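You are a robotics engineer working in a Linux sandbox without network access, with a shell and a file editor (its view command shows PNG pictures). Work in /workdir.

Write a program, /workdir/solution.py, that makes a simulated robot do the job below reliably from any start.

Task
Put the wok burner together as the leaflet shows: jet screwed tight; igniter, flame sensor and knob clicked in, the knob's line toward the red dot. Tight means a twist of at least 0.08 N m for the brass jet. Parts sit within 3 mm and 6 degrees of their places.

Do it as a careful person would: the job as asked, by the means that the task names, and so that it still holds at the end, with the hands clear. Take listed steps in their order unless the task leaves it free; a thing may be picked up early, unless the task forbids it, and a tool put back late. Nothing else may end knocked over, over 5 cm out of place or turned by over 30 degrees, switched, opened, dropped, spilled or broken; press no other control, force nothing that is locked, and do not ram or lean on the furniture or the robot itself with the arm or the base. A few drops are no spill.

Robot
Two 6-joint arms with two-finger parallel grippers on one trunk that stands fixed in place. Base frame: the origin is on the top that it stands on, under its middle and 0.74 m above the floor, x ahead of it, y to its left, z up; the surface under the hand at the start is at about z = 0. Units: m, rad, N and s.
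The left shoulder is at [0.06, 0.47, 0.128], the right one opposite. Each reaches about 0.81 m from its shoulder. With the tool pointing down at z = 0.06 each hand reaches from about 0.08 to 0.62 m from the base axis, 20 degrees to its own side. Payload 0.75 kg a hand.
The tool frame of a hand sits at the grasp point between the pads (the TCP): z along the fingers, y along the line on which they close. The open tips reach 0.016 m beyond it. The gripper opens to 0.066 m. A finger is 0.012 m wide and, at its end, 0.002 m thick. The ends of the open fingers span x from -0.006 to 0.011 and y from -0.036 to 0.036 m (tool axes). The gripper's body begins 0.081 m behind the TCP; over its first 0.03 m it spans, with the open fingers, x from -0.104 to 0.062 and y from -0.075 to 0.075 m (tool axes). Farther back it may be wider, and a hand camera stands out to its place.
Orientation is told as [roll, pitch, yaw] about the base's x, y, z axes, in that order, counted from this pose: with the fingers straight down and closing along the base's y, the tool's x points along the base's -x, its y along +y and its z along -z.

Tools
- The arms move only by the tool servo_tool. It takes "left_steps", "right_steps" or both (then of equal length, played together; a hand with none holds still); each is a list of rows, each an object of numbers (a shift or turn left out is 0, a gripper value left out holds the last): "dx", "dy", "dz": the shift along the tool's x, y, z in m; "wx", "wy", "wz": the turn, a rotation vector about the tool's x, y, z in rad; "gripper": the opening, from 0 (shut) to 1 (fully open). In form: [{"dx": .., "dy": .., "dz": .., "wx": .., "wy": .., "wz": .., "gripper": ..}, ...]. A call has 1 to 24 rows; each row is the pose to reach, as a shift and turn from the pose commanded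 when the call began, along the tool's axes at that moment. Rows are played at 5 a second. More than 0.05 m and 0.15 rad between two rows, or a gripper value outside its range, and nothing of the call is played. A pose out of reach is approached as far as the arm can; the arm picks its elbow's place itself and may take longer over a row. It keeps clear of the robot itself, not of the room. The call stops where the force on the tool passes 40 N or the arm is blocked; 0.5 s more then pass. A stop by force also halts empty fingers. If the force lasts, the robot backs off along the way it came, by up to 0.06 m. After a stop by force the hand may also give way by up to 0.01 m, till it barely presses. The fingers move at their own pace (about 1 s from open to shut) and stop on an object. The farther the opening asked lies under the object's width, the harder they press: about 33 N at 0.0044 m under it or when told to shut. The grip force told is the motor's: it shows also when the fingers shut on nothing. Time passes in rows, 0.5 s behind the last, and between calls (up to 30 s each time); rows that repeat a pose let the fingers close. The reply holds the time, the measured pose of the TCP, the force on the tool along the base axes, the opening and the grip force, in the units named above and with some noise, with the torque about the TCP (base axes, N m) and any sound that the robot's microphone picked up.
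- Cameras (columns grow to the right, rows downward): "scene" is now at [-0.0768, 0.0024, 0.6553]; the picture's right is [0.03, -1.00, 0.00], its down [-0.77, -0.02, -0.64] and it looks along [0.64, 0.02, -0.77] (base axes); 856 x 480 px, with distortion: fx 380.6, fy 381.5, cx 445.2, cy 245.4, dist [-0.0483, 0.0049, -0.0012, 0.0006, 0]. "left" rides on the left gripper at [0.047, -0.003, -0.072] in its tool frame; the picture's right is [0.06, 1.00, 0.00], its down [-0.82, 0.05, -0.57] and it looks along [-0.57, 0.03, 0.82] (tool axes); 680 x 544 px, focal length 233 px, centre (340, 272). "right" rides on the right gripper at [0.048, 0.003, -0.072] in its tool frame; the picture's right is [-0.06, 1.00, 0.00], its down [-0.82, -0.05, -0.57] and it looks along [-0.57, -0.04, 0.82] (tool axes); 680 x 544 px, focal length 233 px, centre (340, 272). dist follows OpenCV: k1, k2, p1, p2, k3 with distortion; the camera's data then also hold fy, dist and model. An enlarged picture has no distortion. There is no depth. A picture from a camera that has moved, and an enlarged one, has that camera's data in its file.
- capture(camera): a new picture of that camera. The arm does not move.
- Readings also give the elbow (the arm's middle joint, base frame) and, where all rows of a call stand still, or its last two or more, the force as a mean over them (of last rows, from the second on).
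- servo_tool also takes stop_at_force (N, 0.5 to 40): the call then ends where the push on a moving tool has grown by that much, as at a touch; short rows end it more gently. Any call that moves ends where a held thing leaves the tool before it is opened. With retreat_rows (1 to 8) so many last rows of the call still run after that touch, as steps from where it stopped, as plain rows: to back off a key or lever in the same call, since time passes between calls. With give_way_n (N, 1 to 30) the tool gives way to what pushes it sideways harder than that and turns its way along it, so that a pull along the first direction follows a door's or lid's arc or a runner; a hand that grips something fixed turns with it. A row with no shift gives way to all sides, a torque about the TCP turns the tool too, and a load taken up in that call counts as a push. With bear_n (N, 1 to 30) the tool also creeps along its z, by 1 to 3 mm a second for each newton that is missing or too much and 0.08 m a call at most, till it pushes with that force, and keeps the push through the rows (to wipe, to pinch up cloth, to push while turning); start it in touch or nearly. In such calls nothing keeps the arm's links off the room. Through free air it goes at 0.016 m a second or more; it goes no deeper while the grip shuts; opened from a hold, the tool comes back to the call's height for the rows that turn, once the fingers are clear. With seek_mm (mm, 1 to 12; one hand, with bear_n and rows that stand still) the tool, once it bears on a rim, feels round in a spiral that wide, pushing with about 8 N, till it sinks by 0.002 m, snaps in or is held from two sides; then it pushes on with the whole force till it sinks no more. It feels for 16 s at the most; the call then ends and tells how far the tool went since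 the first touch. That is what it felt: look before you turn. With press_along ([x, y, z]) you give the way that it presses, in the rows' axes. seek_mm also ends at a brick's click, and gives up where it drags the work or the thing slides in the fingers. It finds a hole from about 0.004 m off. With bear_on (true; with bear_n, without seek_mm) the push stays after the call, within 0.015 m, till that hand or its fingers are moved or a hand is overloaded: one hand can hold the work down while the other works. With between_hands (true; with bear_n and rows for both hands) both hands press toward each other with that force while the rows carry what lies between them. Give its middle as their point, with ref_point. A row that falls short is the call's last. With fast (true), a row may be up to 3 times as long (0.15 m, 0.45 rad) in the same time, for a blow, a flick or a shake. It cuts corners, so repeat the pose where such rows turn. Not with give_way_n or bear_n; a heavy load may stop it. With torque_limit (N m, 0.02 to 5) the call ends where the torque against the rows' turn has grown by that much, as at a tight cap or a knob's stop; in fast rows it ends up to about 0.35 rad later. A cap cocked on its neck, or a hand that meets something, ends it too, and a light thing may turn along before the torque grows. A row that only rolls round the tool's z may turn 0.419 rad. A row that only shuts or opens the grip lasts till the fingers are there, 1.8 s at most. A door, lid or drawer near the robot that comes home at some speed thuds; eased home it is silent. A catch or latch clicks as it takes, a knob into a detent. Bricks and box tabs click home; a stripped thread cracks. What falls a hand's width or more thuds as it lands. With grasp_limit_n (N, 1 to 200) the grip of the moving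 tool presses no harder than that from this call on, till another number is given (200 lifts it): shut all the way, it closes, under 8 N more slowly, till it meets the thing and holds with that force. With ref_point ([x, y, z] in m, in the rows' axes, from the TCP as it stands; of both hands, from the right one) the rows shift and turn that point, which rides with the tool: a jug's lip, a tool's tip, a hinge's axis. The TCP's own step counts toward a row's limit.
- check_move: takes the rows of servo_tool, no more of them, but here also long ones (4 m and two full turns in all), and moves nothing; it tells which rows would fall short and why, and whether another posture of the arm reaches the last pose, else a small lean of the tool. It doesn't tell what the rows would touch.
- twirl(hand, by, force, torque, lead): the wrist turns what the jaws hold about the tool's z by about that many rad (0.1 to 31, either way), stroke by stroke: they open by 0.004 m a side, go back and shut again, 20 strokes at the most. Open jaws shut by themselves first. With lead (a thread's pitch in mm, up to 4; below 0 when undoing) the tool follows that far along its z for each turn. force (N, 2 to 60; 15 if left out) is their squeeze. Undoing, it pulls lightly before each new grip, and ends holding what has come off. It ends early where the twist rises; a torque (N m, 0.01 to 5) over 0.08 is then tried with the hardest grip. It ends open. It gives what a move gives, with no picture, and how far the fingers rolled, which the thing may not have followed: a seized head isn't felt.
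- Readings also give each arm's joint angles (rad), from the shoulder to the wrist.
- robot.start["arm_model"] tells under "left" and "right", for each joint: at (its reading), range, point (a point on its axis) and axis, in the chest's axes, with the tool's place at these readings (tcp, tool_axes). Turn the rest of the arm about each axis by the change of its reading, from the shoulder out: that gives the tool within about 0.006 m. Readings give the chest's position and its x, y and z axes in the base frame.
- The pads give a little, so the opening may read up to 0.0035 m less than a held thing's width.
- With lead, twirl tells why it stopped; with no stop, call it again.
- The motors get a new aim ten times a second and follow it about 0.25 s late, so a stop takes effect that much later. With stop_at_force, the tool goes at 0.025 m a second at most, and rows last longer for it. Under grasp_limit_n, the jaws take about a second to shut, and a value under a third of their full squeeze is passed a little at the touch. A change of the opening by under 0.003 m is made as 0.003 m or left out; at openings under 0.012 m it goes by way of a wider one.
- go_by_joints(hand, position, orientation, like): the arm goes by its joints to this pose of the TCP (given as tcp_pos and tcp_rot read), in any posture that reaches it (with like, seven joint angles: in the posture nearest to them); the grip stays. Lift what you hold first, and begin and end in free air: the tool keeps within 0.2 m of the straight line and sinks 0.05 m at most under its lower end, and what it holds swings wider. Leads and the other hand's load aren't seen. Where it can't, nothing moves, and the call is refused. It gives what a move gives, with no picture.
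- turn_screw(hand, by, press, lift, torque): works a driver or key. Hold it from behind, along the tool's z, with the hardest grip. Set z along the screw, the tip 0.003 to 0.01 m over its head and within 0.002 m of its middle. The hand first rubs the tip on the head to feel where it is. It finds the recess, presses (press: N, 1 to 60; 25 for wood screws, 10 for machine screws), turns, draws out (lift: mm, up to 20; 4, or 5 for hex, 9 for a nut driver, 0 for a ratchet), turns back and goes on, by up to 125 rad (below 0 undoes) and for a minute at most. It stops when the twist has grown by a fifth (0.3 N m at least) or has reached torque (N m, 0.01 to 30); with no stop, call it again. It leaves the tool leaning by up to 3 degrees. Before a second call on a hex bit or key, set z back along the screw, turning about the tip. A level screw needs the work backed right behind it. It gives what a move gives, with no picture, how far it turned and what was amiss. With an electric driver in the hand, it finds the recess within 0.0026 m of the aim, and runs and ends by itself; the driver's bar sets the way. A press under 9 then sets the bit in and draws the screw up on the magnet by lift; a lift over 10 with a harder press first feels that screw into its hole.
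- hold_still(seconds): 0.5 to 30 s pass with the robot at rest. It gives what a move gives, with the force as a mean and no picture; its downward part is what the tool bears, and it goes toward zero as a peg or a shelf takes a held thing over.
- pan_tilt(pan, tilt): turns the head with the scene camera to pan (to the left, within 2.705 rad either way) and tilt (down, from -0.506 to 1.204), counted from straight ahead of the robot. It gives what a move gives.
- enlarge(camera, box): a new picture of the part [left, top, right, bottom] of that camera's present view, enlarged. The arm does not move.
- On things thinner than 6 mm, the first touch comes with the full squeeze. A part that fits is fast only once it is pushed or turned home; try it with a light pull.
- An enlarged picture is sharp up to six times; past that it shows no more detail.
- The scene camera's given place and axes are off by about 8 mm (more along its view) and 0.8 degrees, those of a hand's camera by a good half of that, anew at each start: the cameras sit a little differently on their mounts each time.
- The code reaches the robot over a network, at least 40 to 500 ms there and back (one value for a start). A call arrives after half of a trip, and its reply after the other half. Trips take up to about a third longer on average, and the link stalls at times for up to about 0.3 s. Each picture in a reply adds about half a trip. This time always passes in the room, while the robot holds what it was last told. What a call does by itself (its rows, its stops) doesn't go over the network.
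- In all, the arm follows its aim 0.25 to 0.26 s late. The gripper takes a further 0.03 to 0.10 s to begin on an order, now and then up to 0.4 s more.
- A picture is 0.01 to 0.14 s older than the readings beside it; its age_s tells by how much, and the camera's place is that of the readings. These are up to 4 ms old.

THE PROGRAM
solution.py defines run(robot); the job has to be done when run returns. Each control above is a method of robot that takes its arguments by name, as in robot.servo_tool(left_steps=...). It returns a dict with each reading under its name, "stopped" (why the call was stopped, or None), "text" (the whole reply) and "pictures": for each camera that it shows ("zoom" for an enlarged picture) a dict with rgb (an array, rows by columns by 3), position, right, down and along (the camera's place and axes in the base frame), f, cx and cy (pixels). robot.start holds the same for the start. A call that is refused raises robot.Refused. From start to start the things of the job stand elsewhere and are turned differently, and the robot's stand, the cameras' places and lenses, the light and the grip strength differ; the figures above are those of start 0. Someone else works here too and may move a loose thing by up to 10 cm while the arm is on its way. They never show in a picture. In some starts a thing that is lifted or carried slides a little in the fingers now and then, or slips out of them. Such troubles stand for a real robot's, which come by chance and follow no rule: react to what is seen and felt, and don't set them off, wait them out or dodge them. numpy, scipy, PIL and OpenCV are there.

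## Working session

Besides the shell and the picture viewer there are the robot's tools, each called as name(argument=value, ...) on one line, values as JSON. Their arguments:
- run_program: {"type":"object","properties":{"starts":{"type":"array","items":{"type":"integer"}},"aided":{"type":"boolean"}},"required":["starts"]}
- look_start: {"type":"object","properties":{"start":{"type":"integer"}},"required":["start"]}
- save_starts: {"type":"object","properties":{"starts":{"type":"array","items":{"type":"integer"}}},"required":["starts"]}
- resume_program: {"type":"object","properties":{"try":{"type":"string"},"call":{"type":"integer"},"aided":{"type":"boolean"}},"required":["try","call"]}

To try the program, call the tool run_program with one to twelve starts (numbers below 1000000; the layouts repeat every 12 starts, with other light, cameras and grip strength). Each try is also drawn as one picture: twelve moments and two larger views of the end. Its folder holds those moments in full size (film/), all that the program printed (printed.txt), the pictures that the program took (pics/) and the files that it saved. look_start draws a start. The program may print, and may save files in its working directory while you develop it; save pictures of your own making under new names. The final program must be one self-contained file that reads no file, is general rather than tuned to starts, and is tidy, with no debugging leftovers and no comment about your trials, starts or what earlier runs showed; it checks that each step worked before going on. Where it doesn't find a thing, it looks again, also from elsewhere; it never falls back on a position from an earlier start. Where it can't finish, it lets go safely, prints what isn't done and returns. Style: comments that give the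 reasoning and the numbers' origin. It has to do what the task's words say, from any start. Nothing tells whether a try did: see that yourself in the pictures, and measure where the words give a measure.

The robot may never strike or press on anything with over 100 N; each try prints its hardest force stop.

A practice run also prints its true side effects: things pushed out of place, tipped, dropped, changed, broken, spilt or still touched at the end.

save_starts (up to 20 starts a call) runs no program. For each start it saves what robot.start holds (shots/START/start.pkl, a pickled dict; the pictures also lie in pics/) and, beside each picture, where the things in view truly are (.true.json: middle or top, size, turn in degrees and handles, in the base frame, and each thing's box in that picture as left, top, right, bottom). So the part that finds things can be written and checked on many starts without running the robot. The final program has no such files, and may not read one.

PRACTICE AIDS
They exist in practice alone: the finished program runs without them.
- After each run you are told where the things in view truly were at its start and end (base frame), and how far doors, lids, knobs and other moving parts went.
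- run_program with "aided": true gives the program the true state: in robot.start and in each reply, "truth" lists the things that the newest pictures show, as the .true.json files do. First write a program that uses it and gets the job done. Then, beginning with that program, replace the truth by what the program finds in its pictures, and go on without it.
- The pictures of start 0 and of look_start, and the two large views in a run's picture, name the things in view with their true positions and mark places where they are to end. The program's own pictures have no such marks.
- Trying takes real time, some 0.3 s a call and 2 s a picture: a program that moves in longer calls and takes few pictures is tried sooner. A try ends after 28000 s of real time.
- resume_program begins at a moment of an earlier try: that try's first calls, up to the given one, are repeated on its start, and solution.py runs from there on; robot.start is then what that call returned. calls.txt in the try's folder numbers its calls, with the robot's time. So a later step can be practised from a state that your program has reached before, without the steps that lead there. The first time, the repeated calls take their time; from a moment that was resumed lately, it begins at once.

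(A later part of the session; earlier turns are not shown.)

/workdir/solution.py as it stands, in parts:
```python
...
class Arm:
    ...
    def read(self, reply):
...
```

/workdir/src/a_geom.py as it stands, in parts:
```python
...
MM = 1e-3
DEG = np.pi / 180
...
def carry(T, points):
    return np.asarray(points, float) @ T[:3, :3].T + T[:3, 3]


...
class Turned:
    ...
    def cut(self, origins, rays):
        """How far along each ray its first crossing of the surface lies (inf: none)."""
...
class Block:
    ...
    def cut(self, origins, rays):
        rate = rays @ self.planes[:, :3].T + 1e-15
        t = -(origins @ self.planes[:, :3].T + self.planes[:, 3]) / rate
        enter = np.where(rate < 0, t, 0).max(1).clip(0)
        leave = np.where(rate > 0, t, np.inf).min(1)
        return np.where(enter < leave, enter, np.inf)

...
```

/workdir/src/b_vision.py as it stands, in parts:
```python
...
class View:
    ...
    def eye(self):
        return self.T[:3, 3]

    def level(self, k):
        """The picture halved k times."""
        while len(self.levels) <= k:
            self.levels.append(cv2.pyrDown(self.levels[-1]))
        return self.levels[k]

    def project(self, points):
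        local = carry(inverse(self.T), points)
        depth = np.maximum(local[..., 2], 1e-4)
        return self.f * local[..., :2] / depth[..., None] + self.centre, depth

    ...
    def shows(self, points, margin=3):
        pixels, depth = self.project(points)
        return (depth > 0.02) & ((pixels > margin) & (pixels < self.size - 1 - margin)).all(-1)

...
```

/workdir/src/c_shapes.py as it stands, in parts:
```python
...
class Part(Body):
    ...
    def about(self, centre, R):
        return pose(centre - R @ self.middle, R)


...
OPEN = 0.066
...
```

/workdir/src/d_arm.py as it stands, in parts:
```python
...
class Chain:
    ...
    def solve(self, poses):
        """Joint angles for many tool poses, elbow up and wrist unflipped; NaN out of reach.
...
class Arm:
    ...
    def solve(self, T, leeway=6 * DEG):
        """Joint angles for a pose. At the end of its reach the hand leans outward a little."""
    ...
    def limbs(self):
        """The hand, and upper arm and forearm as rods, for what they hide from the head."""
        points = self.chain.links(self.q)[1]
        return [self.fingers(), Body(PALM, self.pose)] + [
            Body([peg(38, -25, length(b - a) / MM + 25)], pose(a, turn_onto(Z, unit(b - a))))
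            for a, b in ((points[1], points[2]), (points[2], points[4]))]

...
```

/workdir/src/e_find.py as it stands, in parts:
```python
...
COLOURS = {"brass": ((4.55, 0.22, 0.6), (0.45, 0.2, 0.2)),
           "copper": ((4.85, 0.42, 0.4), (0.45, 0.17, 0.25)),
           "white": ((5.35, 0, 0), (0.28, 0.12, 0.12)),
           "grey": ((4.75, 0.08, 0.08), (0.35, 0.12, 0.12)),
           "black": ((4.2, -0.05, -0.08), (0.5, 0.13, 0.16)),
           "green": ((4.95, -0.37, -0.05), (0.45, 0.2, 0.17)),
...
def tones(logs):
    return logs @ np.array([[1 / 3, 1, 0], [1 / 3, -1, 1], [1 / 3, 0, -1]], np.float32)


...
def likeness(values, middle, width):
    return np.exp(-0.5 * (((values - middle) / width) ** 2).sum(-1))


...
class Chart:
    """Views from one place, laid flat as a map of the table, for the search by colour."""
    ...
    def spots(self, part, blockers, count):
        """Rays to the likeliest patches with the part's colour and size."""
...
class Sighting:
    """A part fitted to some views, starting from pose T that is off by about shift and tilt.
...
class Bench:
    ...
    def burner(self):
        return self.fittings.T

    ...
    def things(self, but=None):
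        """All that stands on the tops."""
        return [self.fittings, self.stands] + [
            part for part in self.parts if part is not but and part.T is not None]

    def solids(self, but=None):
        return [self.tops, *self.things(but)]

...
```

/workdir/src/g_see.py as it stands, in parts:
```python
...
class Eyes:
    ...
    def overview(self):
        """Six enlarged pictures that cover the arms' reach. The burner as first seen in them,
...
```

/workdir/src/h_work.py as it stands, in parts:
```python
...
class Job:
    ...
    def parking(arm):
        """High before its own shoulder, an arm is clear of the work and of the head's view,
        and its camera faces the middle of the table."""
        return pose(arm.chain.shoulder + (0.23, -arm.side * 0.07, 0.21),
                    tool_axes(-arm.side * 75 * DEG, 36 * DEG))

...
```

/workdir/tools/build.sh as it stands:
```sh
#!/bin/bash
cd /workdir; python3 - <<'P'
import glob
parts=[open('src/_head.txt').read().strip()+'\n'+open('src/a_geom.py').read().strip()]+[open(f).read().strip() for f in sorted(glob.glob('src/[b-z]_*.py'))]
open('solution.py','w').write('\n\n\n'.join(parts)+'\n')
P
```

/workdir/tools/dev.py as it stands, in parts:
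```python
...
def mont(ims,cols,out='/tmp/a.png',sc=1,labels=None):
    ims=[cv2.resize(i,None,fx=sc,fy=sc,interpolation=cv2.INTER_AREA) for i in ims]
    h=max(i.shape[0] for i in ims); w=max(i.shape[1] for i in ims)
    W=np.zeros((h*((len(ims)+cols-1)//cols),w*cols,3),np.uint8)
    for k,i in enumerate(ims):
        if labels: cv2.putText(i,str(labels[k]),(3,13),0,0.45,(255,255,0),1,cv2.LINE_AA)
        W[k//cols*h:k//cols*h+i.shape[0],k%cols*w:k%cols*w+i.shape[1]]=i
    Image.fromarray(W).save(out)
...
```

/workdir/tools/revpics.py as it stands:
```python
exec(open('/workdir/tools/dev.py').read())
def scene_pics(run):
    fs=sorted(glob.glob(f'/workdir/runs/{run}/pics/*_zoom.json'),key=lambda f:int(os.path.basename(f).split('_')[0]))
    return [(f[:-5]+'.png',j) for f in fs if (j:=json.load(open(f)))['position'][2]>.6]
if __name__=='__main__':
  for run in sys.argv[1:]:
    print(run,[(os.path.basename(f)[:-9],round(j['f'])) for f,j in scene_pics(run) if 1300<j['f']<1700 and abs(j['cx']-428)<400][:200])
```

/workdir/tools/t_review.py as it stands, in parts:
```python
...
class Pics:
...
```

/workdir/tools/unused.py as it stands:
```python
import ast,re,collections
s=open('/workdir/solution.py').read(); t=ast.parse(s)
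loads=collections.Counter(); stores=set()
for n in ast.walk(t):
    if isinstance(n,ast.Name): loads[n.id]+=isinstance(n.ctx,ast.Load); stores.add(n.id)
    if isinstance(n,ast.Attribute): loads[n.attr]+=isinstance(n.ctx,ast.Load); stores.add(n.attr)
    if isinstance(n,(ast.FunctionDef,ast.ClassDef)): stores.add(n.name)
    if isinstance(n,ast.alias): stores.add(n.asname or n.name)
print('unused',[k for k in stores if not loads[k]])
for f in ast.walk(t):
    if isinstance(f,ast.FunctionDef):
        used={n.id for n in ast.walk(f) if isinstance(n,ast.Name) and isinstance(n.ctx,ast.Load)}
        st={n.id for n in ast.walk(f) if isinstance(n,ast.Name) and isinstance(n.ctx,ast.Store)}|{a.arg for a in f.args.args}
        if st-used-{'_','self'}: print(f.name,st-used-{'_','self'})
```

```bash
cd /workdir && cp bak/solution_058.py solution.py
```

```text
(no output)
```

```bash
cd /workdir && tools/build.sh; awk 'length>100' solution.py; python3 tools/unused.py; python3 -c "import ast;ast.parse(open('solution.py').read())"; wc -l solution.py; grep -n "open(\|pickle\|truth\|/workdir\|exec(" solution.py; head -32 solution.py; cp -r src bak/src_065; cp solution.py bak/solution_065.py; diff bak/solution_053.py solution.py
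```

```text
unused ['run', '_']
2684 solution.py
"""Puts the wok burner together as its leaflet shows.

The arms' readings are off by several mm and degrees, while the parts fit to about half a mm.
So all is done by sight. Models of the burner, the parts and the fingers are fitted to the edges
in the pictures; that finds the parts, corrects the arms' models and checks each step. A planner
picks the hand, the grip and, where one grip won't do, a place to set the part down in between.
"""
import collections
import contextlib
import copy
import functools
import itertools
import re

import cv2
import numpy as np
from scipy import ndimage, sparse
from scipy.linalg import block_diag
from scipy.spatial import ConvexHull
from scipy.spatial.distance import cdist
from scipy.spatial.transform import Rotation

MM = 1e-3
DEG = np.pi / 180
X, Y, Z = np.eye(3)


# ----------------------------------------------------------------------------- poses
# A pose is a 4 x 4 matrix. A twist is a shift and a rotation vector, in that order.

def unit(v):
    v = np.asarray(v, float)
632a633,634
>         (x, y, _), width, *_ = holds[0]     # the fingers come down over its flanks
>         self.flanks = np.array([(x, y + side * (width / 2 + 3), 0) for side in (1, -1)]) * MM
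1608a1611,1620
>     def covers(self, part, points):
>         """The loose parts, the last first, that lie over some points of a loose part which is
>         in or near its seat."""
>         if part.fastening or part.T is None or all(
>                 length((part.T - self.burner @ seat)[:2, 3]) > 20 * MM for seat in part.seats):
>             return []
>         return [other for other in self.parts[:self.parts.index(part):-1]
>                 if not other.fastening and other.T is not None
>                 and np.isfinite(other.cut(carry(part.T, points), 0 * points + Z)).any()]
> 
1825a1838,1844
>     def spare_place(self, part):
>         """The roomiest stopover beside the burner at which the part stands upright."""
>         return max((place for place, _ in self.stopovers(part)
>                     if place.body is self.bench.stands and place.T[2, 2] > 0.9),
>                    key=lambda place: distances(self.bench.obstacles(part),
>                                                carry(place.T, part.skin)).min().clip(0, 40 * MM))
> 
2088a2108,2112
>                 elif part.marks and not part.fastening:
>                     T = spin_marks([view], part, part.T, blockers)
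>                     if misfit(part, T, part.T)[1] > 6 * DEG:
>                         print(f"the {part.name} has turned in its seat")
>                         part.T, part.seat = T, None
2407a2432,2433
>         if self.bench.covers(part, part.skin):
>             return self.nudge(part, seat, leg)
2420a2447,2465
>     def nudge(self, part, seat, leg):
>         """A part that has been jolted under later ones can only be turned or slid back."""
>         goal = Place(seat.body, inverse(seat.body.T) @ matched(part, seat.T, part.T))
>         arm, leg = leg.arm, leg._replace(goal=goal)
>         self.eyes.measure(arm, part, 1.5 * MM, 3 * DEG)
>         if misfit(part, part.T, seat.T)[0] < 2 * MM:
>             arm.feel(self.hand_over(leg, 0))
>         else:
>             self.insert(part, leg)
>         self.let_go(arm, leg.grip.gaps[0])
>         self.eyes.measure(arm, part, MM, 2 * DEG)
> 
>     def uncover(self, part, points):
>         """Sets aside the later parts that lie over these points of a part."""
>         for other in self.bench.covers(part, points):
>             self.uncover(other, other.skin)
>             other.seat = None
>             self.install(other, self.planner.spare_place(other))
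> 
2455,2456c2500
<     @staticmethod
<     def is_in(part, seat, slack):
---
>     def is_in(self, part, seat, slack):
2458a2503,2504
>         if seat.body is self.bench.stands:      # set aside, it only has to be out of the way
>             return not self.bench.on_burner(part.centre)
2577,2578c2623,2625
<     def install(self, part):
<         seat, shunned = self.bench.free(part, part.seats)[0], []
---
>     def install(self, part, seat):
>         """Works on the part till it is seen in its seat and, if it has a fastening, is fast."""
>         shunned = []
2588c2635
<                 part.seat, part.fast = seat, True
---
>                 part.fast = True
2607c2654,2657
<                 self.install(part)
---
>                 self.uncover(part, part.flanks)
>                 seat = self.bench.free(part, part.seats)[0]
>                 self.install(part, seat)
>                 part.seat = seat
```

run_program(starts=[240,241,242,243,244,245,246,247,248,249,250,251])

```text
start 240: the program ran to its end; ended at 994 s after 1062 calls; force stops 0; side effects: none; picture: runs/065_start240/film.png
truly, at the start (base frame, m): grey mixing tube middle [0.274, 0.262, 0.016], turned -40.0 degrees; grey burner head middle [0.428, 0.256, 0.015], turned -93.0 degrees; large brass flame ring middle [0.423, 0.433, 0.01], turned 141.0 degrees; black cover ring middle [0.249, 0.425, 0.009], turned 109.0 degrees; small brass crown middle [0.303, -0.154, 0.012], turned -93.0 degrees; black centre disc middle [0.299, -0.239, 0.01], turned -93.0 degrees; black pan support arm middle [0.433, -0.15, 0.042], turned -3.0 degrees; black pan support arm middle [0.431, -0.21, 0.042], turned -3.0 degrees; black pan support arm middle [0.428, -0.27, 0.042],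 turned -3.0 degrees; black pan support arm middle [0.425, -0.33, 0.042], turned -3.0 degrees; green bezel middle [0.3, -0.329, 0.014], turned -93.0 degrees; brass jet middle [0.201, -0.178, 0.012], turned -89.0 degrees; white igniter middle [0.247, -0.155, 0.009], turned -96.0 degrees; copper flame sensor middle [0.18, -0.39, 0.001], turned -96.0 degrees; black control knob middle [0.135, -0.27, 0.002], turned 133.0 degrees; steel burner base middle [0.347, 0.044, 0.035], turned -93.0 degrees
truly, at the end (base frame, m): grey mixing tube middle [0.36, 0.043, 0.061], turned -78.0 degrees; grey burner head middle [0.36, 0.043, 0.079], turned -93.0 degrees; large brass flame ring middle [0.36, 0.043, 0.087], turned 171.0 degrees; black cover ring middle [0.36, 0.043, 0.093], turned 78.0 degrees; small brass crown middle [0.36, 0.043, 0.089], turned -152.0 degrees; black centre disc middle [0.36, 0.044, 0.098], turned -114.0 degrees; black pan support arm middle [0.299, -0.012, 0.087], turned -138.0 degrees; black pan support arm middle [0.416, -0.018, 0.087], turned -48.0 degrees; black pan support arm middle [0.421, 0.1, 0.087], turned 42.0 degrees; black pan support arm middle [0.304, 0.105, 0.087], turned 132.0 degrees; green bezel middle [0.245, 0.05, 0.051], turned -37.0 degrees; white igniter middle [0.363, 0.113, 0.071], turned 62.0 degrees; copper flame sensor middle [0.356, -0.025, 0.071], turned -20.0 degrees; black control knob middle [0.245, 0.049, 0.065], turned -92.0 degrees
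The wok burner is put together.

start 241: the program ran to its end; ended at 1110 s after 1135 calls; force stops 0; side effects: none; picture: runs/065_start241/film.png
truly, at the start (base frame, m): grey mixing tube middle [0.161, 0.212, 0.014], turned 65.0 degrees; grey burner head middle [0.421, 0.197, 0.017], turned -88.0 degrees; large brass flame ring middle [0.371, 0.375, 0.012], turned 107.0 degrees; black cover ring middle [0.222, 0.336, 0.012], turned 82.0 degrees; small brass crown middle [0.334, -0.199, 0.015], turned 172.0 degrees; black centre disc middle [0.371, -0.3, 0.012], turned 41.0 degrees; black pan support arm middle [0.462, -0.207, 0.045], turned 2.0 degrees; black pan support arm middle [0.464, -0.267, 0.045], turned 2.0 degrees; black pan support arm middle [0.466, -0.327, 0.045], turned 2.0 degrees; black pan support arm middle [0.469, -0.387, 0.045], turned 2.0 degrees; green bezel middle [0.344, -0.397, 0.016], turned -88.0 degrees; brass jet middle [0.164, -0.091, 0.002], turned -74.0 degrees; white igniter middle [0.327, -0.443, 0.012], turned 12.0 degrees; copper flame sensor middle [0.18, -0.323, 0.0], turned 136.0 degrees; black control knob middle [0.268, -0.467, 0.012], turned 96.0 degrees; steel burner base middle [0.359, -0.021, 0.038], turned -88.0 degrees
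truly, at the end (base frame, m): grey mixing tube middle [0.372, -0.021, 0.064], turned -166.0 degrees; grey burner head middle [0.372, -0.02, 0.081], turned 32.0 degrees; large brass flame ring middle [0.372, -0.02, 0.089], turned 141.0 degrees; black cover ring middle [0.372, -0.02, 0.096], turned -128.0 degrees; small brass crown middle [0.372, -0.02, 0.092], turned -81.0 degrees; black centre disc middle [0.372, -0.02, 0.101], turned -118.0 degrees; black pan support arm middle [0.315, -0.081, 0.09], turned -133.0 degrees; black pan support arm middle [0.432, -0.077, 0.09], turned -43.0 degrees; black pan support arm middle [0.428, 0.041, 0.09], turned 47.0 degrees; black pan support arm middle [0.31, 0.036, 0.09], turned 137.0 degrees; green bezel middle [0.256, -0.024, 0.053], turned -60.0 degrees; brass jet middle [0.371, -0.02, 0.063], turned 96.0 degrees; white igniter middle [0.369, 0.049, 0.073], turned -47.0 degrees; copper flame sensor middle [0.374, -0.089, 0.073], turned -80.0 degrees; black control knob middle [0.256, -0.025, 0.067], turned -88.0 degrees
the mixing tube is not where it was seen; trying again
the burner head has turned in its seat
the pan support has slipped out of the right hand; trying again
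The wok burner is put together.

start 242: the program ran to its end; ended at 1485 s after 1342 calls; force stops 0; side effects: none; picture: runs/065_start242/film.png
truly, at the start (base frame, m): grey mixing tube middle [0.267, 0.302, 0.017], turned 159.0 degrees; grey burner head middle [0.425, 0.302, 0.016], turned -89.0 degrees; large brass flame ring middle [0.489, 0.467, 0.011], turned -153.0 degrees; black cover ring middle [0.266, 0.454, 0.01], turned -52.0 degrees; small brass crown middle [0.329, -0.115, 0.013], turned -89.0 degrees; black centre disc middle [0.348, -0.189, 0.011], turned -51.0 degrees; black pan support arm middle [0.459, -0.102, 0.043], turned 1.0 degrees; black pan support arm middle [0.46, -0.162, 0.043], turned 1.0 degrees; black pan support arm middle [0.462, -0.222, 0.043], turned 1.0 degrees; black pan support arm middle [0.463, -0.282, 0.043], turned 1.0 degrees; green bezel middle [0.338, -0.29, 0.015], turned -89.0 degrees; brass jet middle [0.155, -0.137, 0.001], turned 17.0 degrees; white igniter middle [0.17, -0.135, -0.002], turned 0.0 degrees; copper flame sensor middle [0.175, -0.347, -0.002], turned 48.0 degrees; black control knob middle [0.206, -0.276, 0.015], turned 116.0 degrees; steel burner base middle [0.36, 0.086, 0.036], turned -89.0 degrees
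truly, at the end (base frame, m): grey mixing tube middle [0.372, 0.086, 0.062], turned 127.0 degrees; grey burner head middle [0.372, 0.087, 0.08], turned -85.0 degrees; large brass flame ring middle [0.372, 0.087, 0.088], turned 159.0 degrees; black cover ring middle [0.372, 0.087, 0.094], turned -96.0 degrees; small brass crown middle [0.373, 0.087, 0.09], turned -131.0 degrees; black centre disc middle [0.372, 0.087, 0.099], turned -68.0 degrees; black pan support arm middle [0.315, 0.026, 0.088], turned -134.0 degrees; black pan support arm middle [0.432, 0.029, 0.088], turned -44.0 degrees; black pan support arm middle [0.43, 0.146, 0.088], turned 46.0 degrees; black pan support arm middle [0.312, 0.144, 0.088], turned 136.0 degrees; green bezel middle [0.257, 0.084, 0.052], turned -29.0 degrees; white igniter middle [0.371, 0.155, 0.072], turned -110.0 degrees; copper flame sensor middle [0.374, 0.017, 0.072], turned -94.0 degrees; black control knob middle [0.257, 0.084, 0.066], turned -89.0 degrees; steel burner base middle [0.36, 0.086, 0.036], turned -89.0 degrees
the flame ring has slipped out of the left hand; trying again
the pan support has slipped out of the right hand; trying again
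The wok burner is put together.

start 243: the program ran to its end; ended at 836 s after 640 calls; force stops 0; side effects: none; picture: runs/065_start243/film.png
truly, at the start (base frame, m): grey mixing tube middle [0.125, 0.181, 0.013], turned -59.0 degrees; grey burner head middle [0.389, 0.187, 0.024], turned -161.0 degrees; large brass flame ring middle [0.373, 0.344, 0.018], turned -2.0 degrees; black cover ring middle [0.171, 0.301, 0.018], turned 17.0 degrees; small brass crown middle [0.52, -0.441, 0.021], turned 125.0 degrees; black centre disc middle [0.374, -0.334, 0.019], turned -151.0 degrees; black pan support arm middle [0.457, -0.207, 0.051], turned 5.0 degrees; black pan support arm middle [0.462, -0.267, 0.051], turned 5.0 degrees; black pan support arm middle [0.467, -0.327, 0.051], turned 5.0 degrees; black pan support arm middle [0.472, -0.387, 0.051], turned 5.0 degrees; green bezel middle [0.348, -0.403, 0.022], turned -85.0 degrees; brass jet middle [0.161, -0.27, 0.008], turned -174.0 degrees; white igniter middle [0.2, -0.22, 0.018], turned -46.0 degrees; copper flame sensor middle [0.304, -0.418, 0.019], turned -177.0 degrees; black control knob middle [0.273, -0.328, 0.023], turned -160.0 degrees; steel burner base middle [0.345, -0.026, 0.044], turned -85.0 degrees
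truly, at the end (base frame, m): grey mixing tube middle [0.357, -0.025, 0.07], turned 110.0 degrees; grey burner head middle [0.357, -0.024, 0.088], turned 35.0 degrees; large brass flame ring middle [0.373, 0.344, 0.018], turned -2.0 degrees; black cover ring middle [0.171, 0.301, 0.018], turned 17.0 degrees; small brass crown middle [0.52, -0.441, 0.021], turned 125.0 degrees; black centre disc middle [0.374, -0.334, 0.019], turned -151.0 degrees; black pan support arm middle [0.457, -0.207, 0.051], turned 5.0 degrees; black pan support arm middle [0.462, -0.267, 0.051], turned 5.0 degrees; black pan support arm middle [0.467, -0.327, 0.051], turned 5.0 degrees; black pan support arm middle [0.472, -0.387, 0.051], turned 5.0 degrees; green bezel middle [0.348, -0.403, 0.022], turned -85.0 degrees; white igniter middle [0.351, 0.043, 0.079], turned -61.0 degrees; copper flame sensor middle [0.363, -0.094, 0.079], turned -70.0 degrees; black control knob middle [0.273, -0.328, 0.023], turned -160.0 degrees
the flame ring is nowhere to be seen; coming back to it
the flame ring is nowhere to be seen; coming back to it
the flame ring is nowhere to be seen; coming back to it
Stopped: the flame ring could not be fitted. Not done: flame ring, cover ring, crown, centre disc, pan support, pan support, pan support, pan support, bezel, knob

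start 244: the program ran to its end; ended at 1041 s after 1062 calls; force stops 0; side effects: none; picture: runs/065_start244/film.png
truly, at the start (base frame, m): grey mixing tube middle [0.252, 0.313, 0.016], turned 97.0 degrees; grey burner head middle [0.473, 0.225, 0.015], turned -97.0 degrees; large brass flame ring middle [0.59, 0.39, 0.008], turned 46.0 degrees; black cover ring middle [0.355, 0.432, 0.009], turned -103.0 degrees; small brass crown middle [0.3, -0.42, 0.007], turned 40.0 degrees; black centre disc middle [0.309, -0.259, 0.01], turned -97.0 degrees; black pan support arm middle [0.449, -0.18, 0.042], turned -7.0 degrees; black pan support arm middle [0.442, -0.24, 0.042], turned -7.0 degrees; black pan support arm middle [0.435, -0.3, 0.042], turned -7.0 degrees; black pan support arm middle [0.427, -0.359, 0.042], turned -7.0 degrees; green bezel middle [0.303, -0.349, 0.014], turned -97.0 degrees; brass jet middle [0.264, -0.214, 0.012], turned -154.0 degrees; white igniter middle [0.208, -0.139, 0.009], turned -3.0 degrees; copper flame sensor middle [0.186, -0.249, 0.009], turned 55.0 degrees; black control knob middle [0.139, -0.349, 0.002], turned 35.0 degrees; steel burner base middle [0.377, 0.02, 0.035], turned -97.0 degrees
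truly, at the end (base frame, m): grey mixing tube middle [0.39, 0.018, 0.061], turned 144.0 degrees; grey burner head middle [0.39, 0.018, 0.079], turned -98.0 degrees; large brass flame ring middle [0.389, 0.018, 0.087], turned 28.0 degrees; black cover ring middle [0.39, 0.018, 0.093], turned -125.0 degrees; small brass crown middle [0.39, 0.018, 0.089], turned 168.0 degrees; black centre disc middle [0.39, 0.018, 0.098], turned -159.0 degrees; black pan support arm middle [0.324, -0.033, 0.087], turned -142.0 degrees; black pan support arm middle [0.441, -0.047, 0.087], turned -52.0 degrees; black pan support arm middle [0.455, 0.07, 0.087], turned 38.0 degrees; black pan support arm middle [0.338, 0.084, 0.087], turned 128.0 degrees; green bezel middle [0.275, 0.032, 0.051], turned 142.0 degrees; white igniter middle [0.398, 0.087, 0.071], turned -89.0 degrees; copper flame sensor middle [0.381, -0.05, 0.071], turned -88.0 degrees; black control knob middle [0.275, 0.032, 0.065], turned -96.0 degrees
the bezel has slipped out of the right hand; trying again
The wok burner is put together.

start 245: the program ran to its end; ended at 1182 s after 1225 calls; force stops 1, the hardest at 40 N; side effects: none; picture: runs/065_start245/film.png
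truly, at the start (base frame, m): grey mixing tube middle [0.237, 0.244, 0.023], turned 160.0 degrees; grey burner head middle [0.507, 0.25, 0.022], turned -84.0 degrees; large brass flame ring middle [0.456, 0.452, 0.017], turned -3.0 degrees; black cover ring middle [0.244, 0.378, 0.016], turned -12.0 degrees; small brass crown middle [0.336, -0.152, 0.019], turned -92.0 degrees; black centre disc middle [0.346, -0.259, 0.017], turned 132.0 degrees; black pan support arm middle [0.466, -0.148, 0.049], turned -2.0 degrees; black pan support arm middle [0.463, -0.208, 0.049], turned -2.0 degrees; black pan support arm middle [0.461, -0.268, 0.049], turned -2.0 degrees; black pan support arm middle [0.458, -0.328, 0.049], turned -2.0 degrees; green bezel middle [0.333, -0.327, 0.021], turned -92.0 degrees; brass jet middle [0.188, -0.072, 0.007], turned 153.0 degrees; white igniter middle [0.166, -0.148, 0.004], turned 30.0 degrees; copper flame sensor middle [0.184, -0.387, 0.004], turned -14.0 degrees; black control knob middle [0.144, -0.329, 0.009], turned 5.0 degrees; steel burner base middle [0.378, 0.046, 0.042], turned -92.0 degrees
truly, at the end (base frame, m): grey mixing tube middle [0.391, 0.045, 0.068], turned 159.0 degrees; grey burner head middle [0.392, 0.045, 0.086], turned -92.0 degrees; large brass flame ring middle [0.392, 0.045, 0.094], turned -118.0 degrees; black cover ring middle [0.391, 0.045, 0.1], turned -18.0 degrees; small brass crown middle [0.391, 0.045, 0.096], turned -180.0 degrees; black centre disc middle [0.391, 0.045, 0.105], turned 57.0 degrees; black pan support arm middle [0.33, -0.011, 0.094], turned -137.0 degrees; black pan support arm middle [0.447, -0.016, 0.094], turned -47.0 degrees; black pan support arm middle [0.452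, 0.101, 0.094], turned 43.0 degrees; black pan support arm middle [0.335, 0.106, 0.094], turned 133.0 degrees; green bezel middle [0.277, 0.05, 0.058], turned -41.0 degrees; white igniter middle [0.394, 0.114, 0.078], turned -102.0 degrees; copper flame sensor middle [0.388, -0.024, 0.078], turned -141.0 degrees; black control knob middle [0.276, 0.05, 0.072], turned -91.0 degrees
the jet is not where it was seen; trying again
the flame sensor does not click; trying again
The wok burner is put together.

start 246: the program ran to its end; ended at 1533 s after 1174 calls; force stops 0; side effects: none; picture: runs/065_start246/film.png
truly, at the start (base frame, m): grey mixing tube middle [0.143, 0.23, 0.007], turned 108.0 degrees; grey burner head middle [0.343, 0.323, 0.018], turned -1.0 degrees; large brass flame ring middle [0.508, 0.477, 0.012], turned -125.0 degrees; black cover ring middle [0.306, 0.531, 0.011], turned -164.0 degrees; small brass crown middle [0.328, -0.102, 0.015], turned -89.0 degrees; black centre disc middle [0.379, -0.17, 0.013], turned 30.0 degrees; black pan support arm middle [0.457, -0.09, 0.045], turned 1.0 degrees; black pan support arm middle [0.458, -0.15, 0.045], turned 1.0 degrees; black pan support arm middle [0.459, -0.21, 0.045], turned 1.0 degrees; black pan support arm middle [0.46, -0.27, 0.045], turned 1.0 degrees; green bezel middle [0.335, -0.277, 0.016], turned -89.0 degrees; brass jet middle [0.178, 0.012, 0.002], turned -158.0 degrees; white igniter middle [0.276, -0.177, 0.012], turned -70.0 degrees; copper flame sensor middle [0.18, -0.233, 0.0], turned 129.0 degrees; black control knob middle [0.156, -0.321, 0.005], turned -116.0 degrees; steel burner base middle [0.359, 0.098, 0.038], turned -89.0 degrees
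truly, at the end (base frame, m): grey mixing tube middle [0.372, 0.099, 0.064], turned 161.0 degrees; grey burner head middle [0.372, 0.099, 0.082], turned 32.0 degrees; large brass flame ring middle [0.372, 0.1, 0.089], turned -146.0 degrees; black cover ring middle [0.372, 0.099, 0.096], turned 93.0 degrees; small brass crown middle [0.372, 0.1, 0.092], turned -150.0 degrees; black centre disc middle [0.372, 0.1, 0.101], turned 159.0 degrees; black pan support arm middle [0.314, 0.039, 0.09], turned -134.0 degrees; black pan support arm middle [0.431, 0.041, 0.09], turned -44.0 degrees; black pan support arm middle [0.429, 0.159, 0.09], turned 46.0 degrees; black pan support arm middle [0.312, 0.157, 0.09], turned 136.0 degrees; green bezel middle [0.256, 0.097, 0.053], turned -29.0 degrees; white igniter middle [0.37, 0.168, 0.074], turned -113.0 degrees; copper flame sensor middle [0.373, 0.03, 0.074], turned -101.0 degrees; black control knob middle [0.257, 0.097, 0.068], turned -90.0 degrees; steel burner base middle [0.359, 0.098, 0.038], turned -89.0 degrees
The wok burner is put together.

start 247: the program ran to its end; ended at 1206 s after 926 calls; force stops 0; side effects: none; picture: runs/065_start247/film.png
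truly, at the start (base frame, m): grey mixing tube middle [0.174, 0.269, 0.009], turned -121.0 degrees; grey burner head middle [0.447, 0.259, 0.02], turned -96.0 degrees; large brass flame ring middle [0.475, 0.446, 0.015], turned 164.0 degrees; black cover ring middle [0.298, 0.418, 0.014], turned 139.0 degrees; small brass crown middle [0.352, -0.369, 0.017], turned 149.0 degrees; black centre disc middle [0.295, -0.169, 0.015], turned -172.0 degrees; black pan support arm middle [0.432, -0.147, 0.047], turned -6.0 degrees; black pan support arm middle [0.426, -0.207, 0.047], turned -6.0 degrees; black pan support arm middle [0.42, -0.266, 0.047], turned -6.0 degrees; black pan support arm middle [0.414, -0.326, 0.047], turned -6.0 degrees; green bezel middle [0.289, -0.319, 0.019], turned -96.0 degrees; brass jet middle [0.148, -0.121, 0.005], turned 115.0 degrees; white igniter middle [0.272, -0.229, 0.014], turned 5.0 degrees; copper flame sensor middle [0.174, -0.278, 0.014], turned 139.0 degrees; black control knob middle [0.134, -0.221, 0.007], turned 69.0 degrees; steel burner base middle [0.355, 0.052, 0.04], turned -96.0 degrees
truly, at the end (base frame, m): grey mixing tube middle [0.368, 0.05, 0.066], turned 106.0 degrees; grey burner head middle [0.369, 0.05, 0.084], turned -95.0 degrees; large brass flame ring middle [0.368, 0.05, 0.092], turned 136.0 degrees; black cover ring middle [0.368, 0.05, 0.098], turned 118.0 degrees; small brass crown middle [0.368, 0.05, 0.094], turned 166.0 degrees; black centre disc middle [0.368, 0.05, 0.103], turned 126.0 degrees; black pan support arm middle [0.304, -0.002, 0.092], turned -141.0 degrees; black pan support arm middle [0.42, -0.014, 0.092], turned -51.0 degrees; black pan support arm middle [0.432, 0.103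, 0.092], turned 39.0 degrees; black pan support arm middle [0.316, 0.115, 0.092], turned 130.0 degrees; green bezel middle [0.254, 0.062, 0.056], turned 102.0 degrees; white igniter middle [0.375, 0.119, 0.076], turned -148.0 degrees; copper flame sensor middle [0.361, -0.018, 0.076], turned -60.0 degrees; black control knob middle [0.253, 0.062, 0.07], turned -96.0 degrees
The wok burner is put together.

start 248: the program ran to its end; ended at 1383 s after 1183 calls; force stops 0; side effects: none; picture: runs/065_start248/film.png
truly, at the start (base frame, m): grey mixing tube middle [0.143, 0.23, 0.005], turned 78.0 degrees; grey burner head middle [0.465, 0.279, 0.016], turned -6.0 degrees; large brass flame ring middle [0.528, 0.453, 0.009], turned 53.0 degrees; black cover ring middle [0.312, 0.399, 0.01], turned -65.0 degrees; small brass crown middle [0.333, -0.14, 0.013], turned -89.0 degrees; black centre disc middle [0.525, -0.379, 0.004], turned -67.0 degrees; black pan support arm middle [0.463, -0.128, 0.043], turned 1.0 degrees; black pan support arm middle [0.464, -0.188, 0.043], turned 1.0 degrees; black pan support arm middle [0.465, -0.248, 0.043], turned 1.0 degrees; black pan support arm middle [0.466, -0.308, 0.043], turned 1.0 degrees; green bezel middle [0.341, -0.315, 0.014], turned -89.0 degrees; brass jet middle [0.225, -0.184, 0.012], turned 39.0 degrees; white igniter middle [0.217, -0.121, 0.01], turned -41.0 degrees; copper flame sensor middle [0.158, -0.227, -0.002], turned 111.0 degrees; black control knob middle [0.178, -0.358, 0.003], turned -38.0 degrees; steel burner base middle [0.364, 0.061, 0.036], turned -89.0 degrees
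truly, at the end (base frame, m): grey mixing tube middle [0.377, 0.061, 0.062], turned 129.0 degrees; grey burner head middle [0.377, 0.061, 0.08], turned -89.0 degrees; large brass flame ring middle [0.377, 0.061, 0.087], turned 101.0 degrees; black cover ring middle [0.377, 0.061, 0.094], turned -100.0 degrees; small brass crown middle [0.377, 0.061, 0.09], turned -103.0 degrees; black centre disc middle [0.378, 0.062, 0.099], turned 111.0 degrees; black pan support arm middle [0.319, 0.001, 0.088], turned -134.0 degrees; black pan support arm middle [0.437, 0.003, 0.088], turned -44.0 degrees; black pan support arm middle [0.434, 0.12, 0.088], turned 46.0 degrees; black pan support arm middle [0.317, 0.118, 0.088], turned 136.0 degrees; green bezel middle [0.262, 0.058, 0.051], turned -30.0 degrees; white igniter middle [0.375, 0.13, 0.072], turned -159.0 degrees; copper flame sensor middle [0.378, -0.008, 0.072], turned -82.0 degrees; black control knob middle [0.262, 0.059, 0.066], turned -88.0 degrees
the igniter does not go in; trying again
the igniter does not go in; trying again
the igniter has shifted too far in the fingers; trying again
The wok burner is put together.

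start 249: the program ran to its end; ended at 975 s after 889 calls; force stops 0; side effects: none; picture: runs/065_start249/film.png
truly, at the start (base frame, m): grey mixing tube middle [0.245, 0.158, 0.02], turned -122.0 degrees; grey burner head middle [0.441, 0.2, 0.019], turned -86.0 degrees; large brass flame ring middle [0.512, 0.383, 0.013], turned -59.0 degrees; black cover ring middle [0.225, 0.392, 0.013], turned 140.0 degrees; small brass crown middle [0.597, -0.366, 0.011], turned -174.0 degrees; black centre disc middle [0.413, -0.281, 0.014], turned 68.0 degrees; black pan support arm middle [0.495, -0.203, 0.046], turned 4.0 degrees; black pan support arm middle [0.499, -0.262, 0.046], turned 4.0 degrees; black pan support arm middle [0.504, -0.322, 0.046], turned 4.0 degrees; black pan support arm middle [0.508, -0.382, 0.046], turned 4.0 degrees; green bezel middle [0.384, -0.396, 0.018], turned -86.0 degrees; brass jet middle [0.238, -0.226, 0.016], turned 97.0 degrees; white igniter middle [0.185, -0.2, 0.001], turned 27.0 degrees; copper flame sensor middle [0.2, -0.401, 0.001], turned -142.0 degrees; black control knob middle [0.278, -0.457, 0.018], turned -72.0 degrees; steel burner base middle [0.386, -0.02, 0.039], turned -86.0 degrees
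truly, at the end (base frame, m): grey mixing tube middle [0.399, -0.019, 0.065], turned -45.0 degrees; grey burner head middle [0.399, -0.02, 0.083], turned 34.0 degrees; large brass flame ring middle [0.4, -0.019, 0.091], turned -71.0 degrees; black cover ring middle [0.399, -0.019, 0.097], turned -148.0 degrees; small brass crown middle [0.399, -0.019, 0.093], turned 169.0 degrees; black centre disc middle [0.399, -0.019, 0.102], turned 99.0 degrees; black pan support arm middle [0.344, -0.082, 0.091], turned -131.0 degrees; black pan support arm middle [0.462, -0.073, 0.091], turned -41.0 degrees; black pan support arm middle [0.453, 0.044, 0.091], turned 49.0 degrees; black pan support arm middle [0.336, 0.036, 0.091], turned 139.0 degrees; green bezel middle [0.284, -0.027, 0.055], turned 144.0 degrees; brass jet middle [0.399, -0.019, 0.065], turned 132.0 degrees; white igniter middle [0.394, 0.05, 0.075], turned -91.0 degrees; copper flame sensor middle [0.404, -0.088, 0.075], turned -42.0 degrees; black control knob middle [0.284, -0.027, 0.069], turned -85.0 degrees
the bezel has slipped out of the right hand; trying again
The wok burner is put together.

start 250: the program ran to its end; ended at 1202 s after 1218 calls; force stops 0; side effects: none; picture: runs/065_start250/film.png
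truly, at the start (base frame, m): grey mixing tube middle [0.22, 0.256, 0.015], turned -13.0 degrees; grey burner head middle [0.449, 0.295, 0.014], turned -92.0 degrees; large brass flame ring middle [0.497, 0.463, 0.009], turned 180.0 degrees; black cover ring middle [0.336, 0.485, 0.008], turned 33.0 degrees; small brass crown middle [0.328, -0.116, 0.011], turned -92.0 degrees; black centre disc middle [0.366, -0.202, 0.009], turned 148.0 degrees; black pan support arm middle [0.458, -0.111, 0.041], turned -2.0 degrees; black pan support arm middle [0.456, -0.171, 0.041], turned -2.0 degrees; black pan support arm middle [0.454, -0.231, 0.041], turned -2.0 degrees; black pan support arm middle [0.451, -0.291, 0.041], turned -2.0 degrees; green bezel middle [0.326, -0.291, 0.013], turned -92.0 degrees; brass jet middle [0.16, -0.088, -0.001], turned -130.0 degrees; white igniter middle [0.179, -0.18, -0.004], turned -68.0 degrees; copper flame sensor middle [0.209, -0.363, -0.004], turned -47.0 degrees; black control knob middle [0.163, -0.311, 0.001], turned 105.0 degrees; steel burner base middle [0.37, 0.083, 0.034], turned -92.0 degrees
truly, at the end (base frame, m): grey mixing tube middle [0.383, 0.083, 0.06], turned 39.0 degrees; grey burner head middle [0.383, 0.083, 0.078], turned -92.0 degrees; large brass flame ring middle [0.383, 0.083, 0.086], turned 129.0 degrees; black cover ring middle [0.383, 0.082, 0.092], turned -32.0 degrees; small brass crown middle [0.382, 0.082, 0.088], turned -135.0 degrees; black centre disc middle [0.382, 0.083, 0.098], turned -69.0 degrees; black pan support arm middle [0.322, 0.026, 0.086], turned -137.0 degrees; black pan support arm middle [0.438, 0.022, 0.086], turned -47.0 degrees; black pan support arm middle [0.443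, 0.139, 0.086], turned 43.0 degrees; black pan support arm middle [0.326, 0.143, 0.086], turned 133.0 degrees; green bezel middle [0.268, 0.087, 0.05], turned 88.0 degrees; white igniter middle [0.385, 0.151, 0.07], turned 43.0 degrees; copper flame sensor middle [0.38, 0.014, 0.07], turned -100.0 degrees; black control knob middle [0.268, 0.087, 0.064], turned -93.0 degrees
The wok burner is put together.

start 251: the program ran to its end; ended at 1095 s after 952 calls; force stops 0; side effects: none; picture: runs/065_start251/film.png
truly, at the start (base frame, m): grey mixing tube middle [0.268, 0.142, 0.021], turned -45.0 degrees; grey burner head middle [0.389, 0.184, 0.02], turned -165.0 degrees; large brass flame ring middle [0.417, 0.337, 0.014], turned 180.0 degrees; black cover ring middle [0.265, 0.359, 0.014], turned 96.0 degrees; small brass crown middle [0.326, -0.237, 0.017], turned -86.0 degrees; black centre disc middle [0.561, -0.435, 0.005], turned 59.0 degrees; black pan support arm middle [0.455, -0.218, 0.047], turned 4.0 degrees; black pan support arm middle [0.459, -0.278, 0.047], turned 4.0 degrees; black pan support arm middle [0.463, -0.338, 0.047], turned 4.0 degrees; black pan support arm middle [0.467, -0.398, 0.047], turned 4.0 degrees; green bezel middle [0.343, -0.411, 0.018], turned -86.0 degrees; brass jet middle [0.205, -0.309, 0.016], turned 73.0 degrees; white igniter middle [0.212, -0.233, 0.014], turned -43.0 degrees; copper flame sensor middle [0.154, -0.372, 0.002], turned -178.0 degrees; black control knob middle [0.232, -0.47, 0.019], turned -76.0 degrees; steel burner base middle [0.346, -0.035, 0.04], turned -86.0 degrees
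truly, at the end (base frame, m): grey mixing tube middle [0.359, -0.035, 0.066], turned 94.0 degrees; grey burner head middle [0.359, -0.035, 0.084], turned 34.0 degrees; large brass flame ring middle [0.359, -0.035, 0.091], turned -122.0 degrees; black cover ring middle [0.359, -0.035, 0.098], turned 179.0 degrees; small brass crown middle [0.359, -0.034, 0.094], turned 40.0 degrees; black centre disc middle [0.36, -0.034, 0.103], turned 90.0 degrees; black pan support arm middle [0.304, -0.097, 0.092], turned -131.0 degrees; black pan support arm middle [0.421, -0.089, 0.092], turned -41.0 degrees; black pan support arm middle [0.413, 0.029, 0.092], turned 49.0 degrees; black pan support arm middle [0.296, 0.021, 0.092], turned 139.0 degrees; green bezel middle [0.244, -0.042, 0.055], turned -63.0 degrees; brass jet middle [0.359, -0.034, 0.066], turned 112.0 degrees; white igniter middle [0.354, 0.035, 0.076], turned -72.0 degrees; copper flame sensor middle [0.363, -0.103, 0.076], turned -91.0 degrees; black control knob middle [0.244, -0.042, 0.07], turned -85.0 degrees
the flame ring is not where it was seen; trying again
The wok burner is put together.
```

```bash
cd /workdir; cat > /tmp/f.py <<'E'
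import sys; sys.argv=sys.argv[:1]
exec(open('/workdir/tools/t_review.py').read())
run='065_start243'
R=Pics(run); job=Job(R)
for a in job.arms: a.q=a.solve(job.parking(a)); a.gap=OPEN
e=job.eyes; views=e.overview(); b=e.bench; print('gains',e.lens.gains,b.burner[:3,3])
ch=Chart(views,b.tops); part=b.parts[5]; hid=e.limbs()
c=np.array([.373,.344,.018])+b.burner[:3,3]-[.357,-.025,.057]
T=part.about(c,np.eye(3)); v=[x for x in views if x.shows(c)][-1]
s=Sighting([v],part,T,b.solids(part)+hid,6*MM,2*DEG); print('support',s.support,'paint',s.paint,carry(s.T,part.middle)-c)
pts=carry(s.T,part.skin[part.skin[:,2]>12.5*MM]); u,w=v.project(pts)[0].round().astype(int).T; print(np.percentile(tones(v.level(0)[w,u]),[10,50,90],axis=0),np.median(v.rgb[w,u],axis=0),COLOURS['brass'])
for m,ray in ch.spots(part,[*b.things(part),b.bounds,*b.feet,*hid],6): print(m,ch.eye+ray*b.tops.cut(ch.eye,ray[None])[0])
p=ch.odd*likeness(ch.tones,*COLOURS['brass'])
mont([v.rgb.copy(),np.dstack([(ch.odd[::-1,::-1]*255).astype(np.uint8)]*3),np.dstack([(p[::-1,::-1]*255).astype(np.uint8)]*3),views[0].rgb.copy()],2,sc=.8)
E
python3 /tmp/f.py
```

```text
gains [0.97 0.99 1.04] [ 0.36 -0.02  0.06]
support 0.8617093232024782 paint 0.12456184532983443 [ 0.  0. -0.]
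[[4.32 0.27 0.57]
 [4.39 0.28 1.04]
 [4.6  0.32 1.1 ]] [107.  73.   6.] ((4.55, 0.22, 0.6), (0.45, 0.2, 0.2))
0.12394581848873594 [0.38 0.36 0.02]
0.06373288301077523 [ 0.54 -0.4   0.02]
0.04285499775807964 [ 0.54 -0.5   0.  ]
0.041468205145234825 [ 0.16 -0.31  0.  ]
0.04045888145827412 [ 0.51 -0.46  0.  ]
0.03894003830764628 [ 0.16 -0.22  0.  ]
```

View /tmp/a.png

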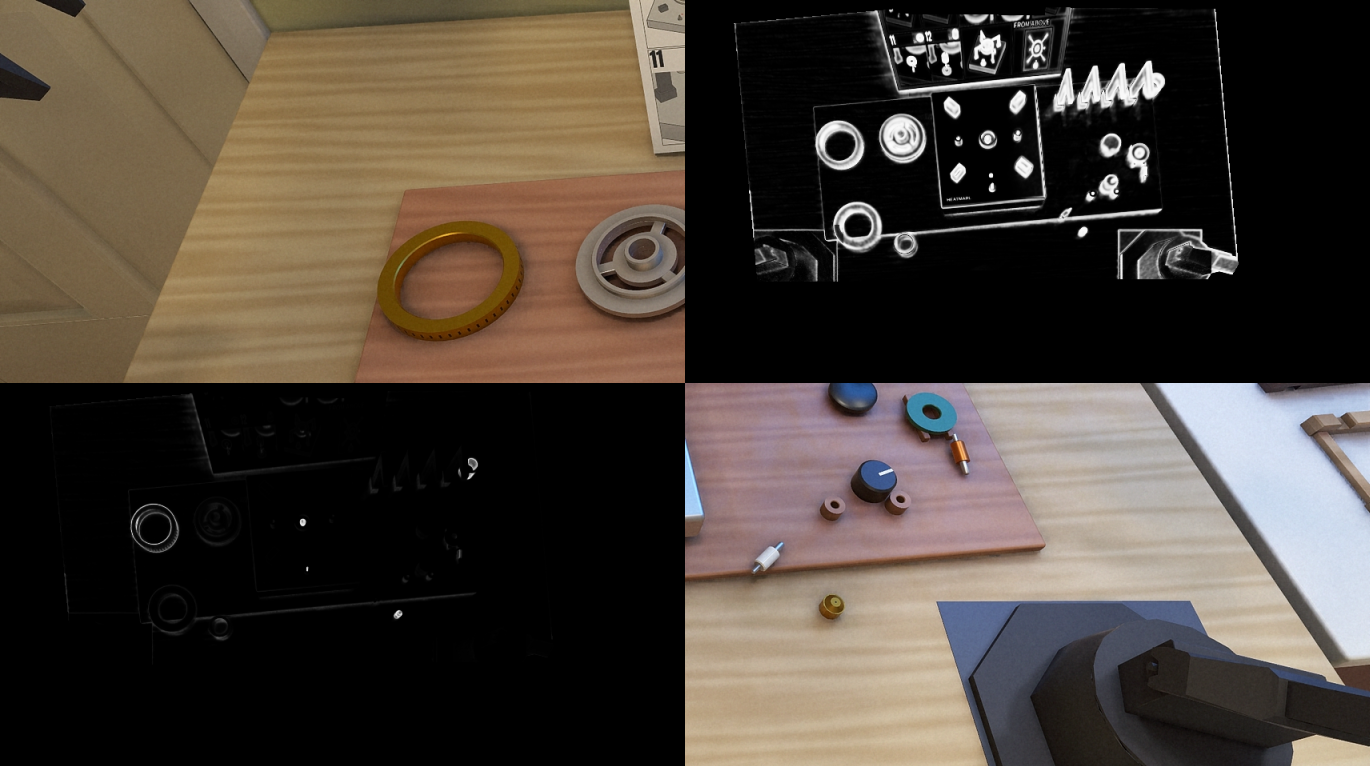

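```bash
cd /workdir && cmp solution.py bak/solution_065.py && wc -l solution.py src/* && grep -n "COLOURS" -r src | head -20 && cat /tmp/f.py
```

```text
  2684 solution.py
     7 src/_head.txt
   305 src/a_geom.py
   240 src/b_vision.py
   204 src/c_shapes.py
   444 src/d_arm.py
   503 src/e_find.py
   275 src/f_plan.py
   290 src/g_see.py
   402 src/h_work.py
    12 src/z_run.py
  5366 total
src/e_find.py:7:COLOURS = {"brass": ((4.55, 0.22, 0.6), (0.45, 0.2, 0.2)),
src/e_find.py:46:        found += list(likeness(tones(view.level(0)[v, u]), *COLOURS[part.colour]))
src/e_find.py:104:        patches = self.odd * likeness(self.tones, *COLOURS[part.colour])
src/e_find.py:232:    paint, tried = likeness(tones(view.level(1)), *COLOURS[part.colour]).astype(np.float32), []
src/g_see.py:69:            red = likeness(tones(view.level(0)), *COLOURS["red"])
import sys; sys.argv=sys.argv[:1]
exec(open('/workdir/tools/t_review.py').read())
run='065_start243'
R=Pics(run); job=Job(R)
for a in job.arms: a.q=a.solve(job.parking(a)); a.gap=OPEN
e=job.eyes; views=e.overview(); b=e.bench; print('gains',e.lens.gains,b.burner[:3,3])
ch=Chart(views,b.tops); part=b.parts[5]; hid=e.limbs()
c=np.array([.373,.344,.018])+b.burner[:3,3]-[.357,-.025,.057]
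T=part.about(c,np.eye(3)); v=[x for x in views if x.shows(c)][-1]
s=Sighting([v],part,T,b.solids(part)+hid,6*MM,2*DEG); print('support',s.support,'paint',s.paint,carry(s.T,part.middle)-c)
pts=carry(s.T,part.skin[part.skin[:,2]>12.5*MM]); u,w=v.project(pts)[0].round().astype(int).T; print(np.percentile(tones(v.level(0)[w,u]),[10,50,90],axis=0),np.median(v.rgb[w,u],axis=0),COLOURS['brass'])
for m,ray in ch.spots(part,[*b.things(part),b.bounds,*b.feet,*hid],6): print(m,ch.eye+ray*b.tops.cut(ch.eye,ray[None])[0])
p=ch.odd*likeness(ch.tones,*COLOURS['brass'])
mont([v.rgb.copy(),np.dstack([(ch.odd[::-1,::-1]*255).astype(np.uint8)]*3),np.dstack([(p[::-1,::-1]*255).astype(np.uint8)]*3),views[0].rgb.copy()],2,sc=.8)
```

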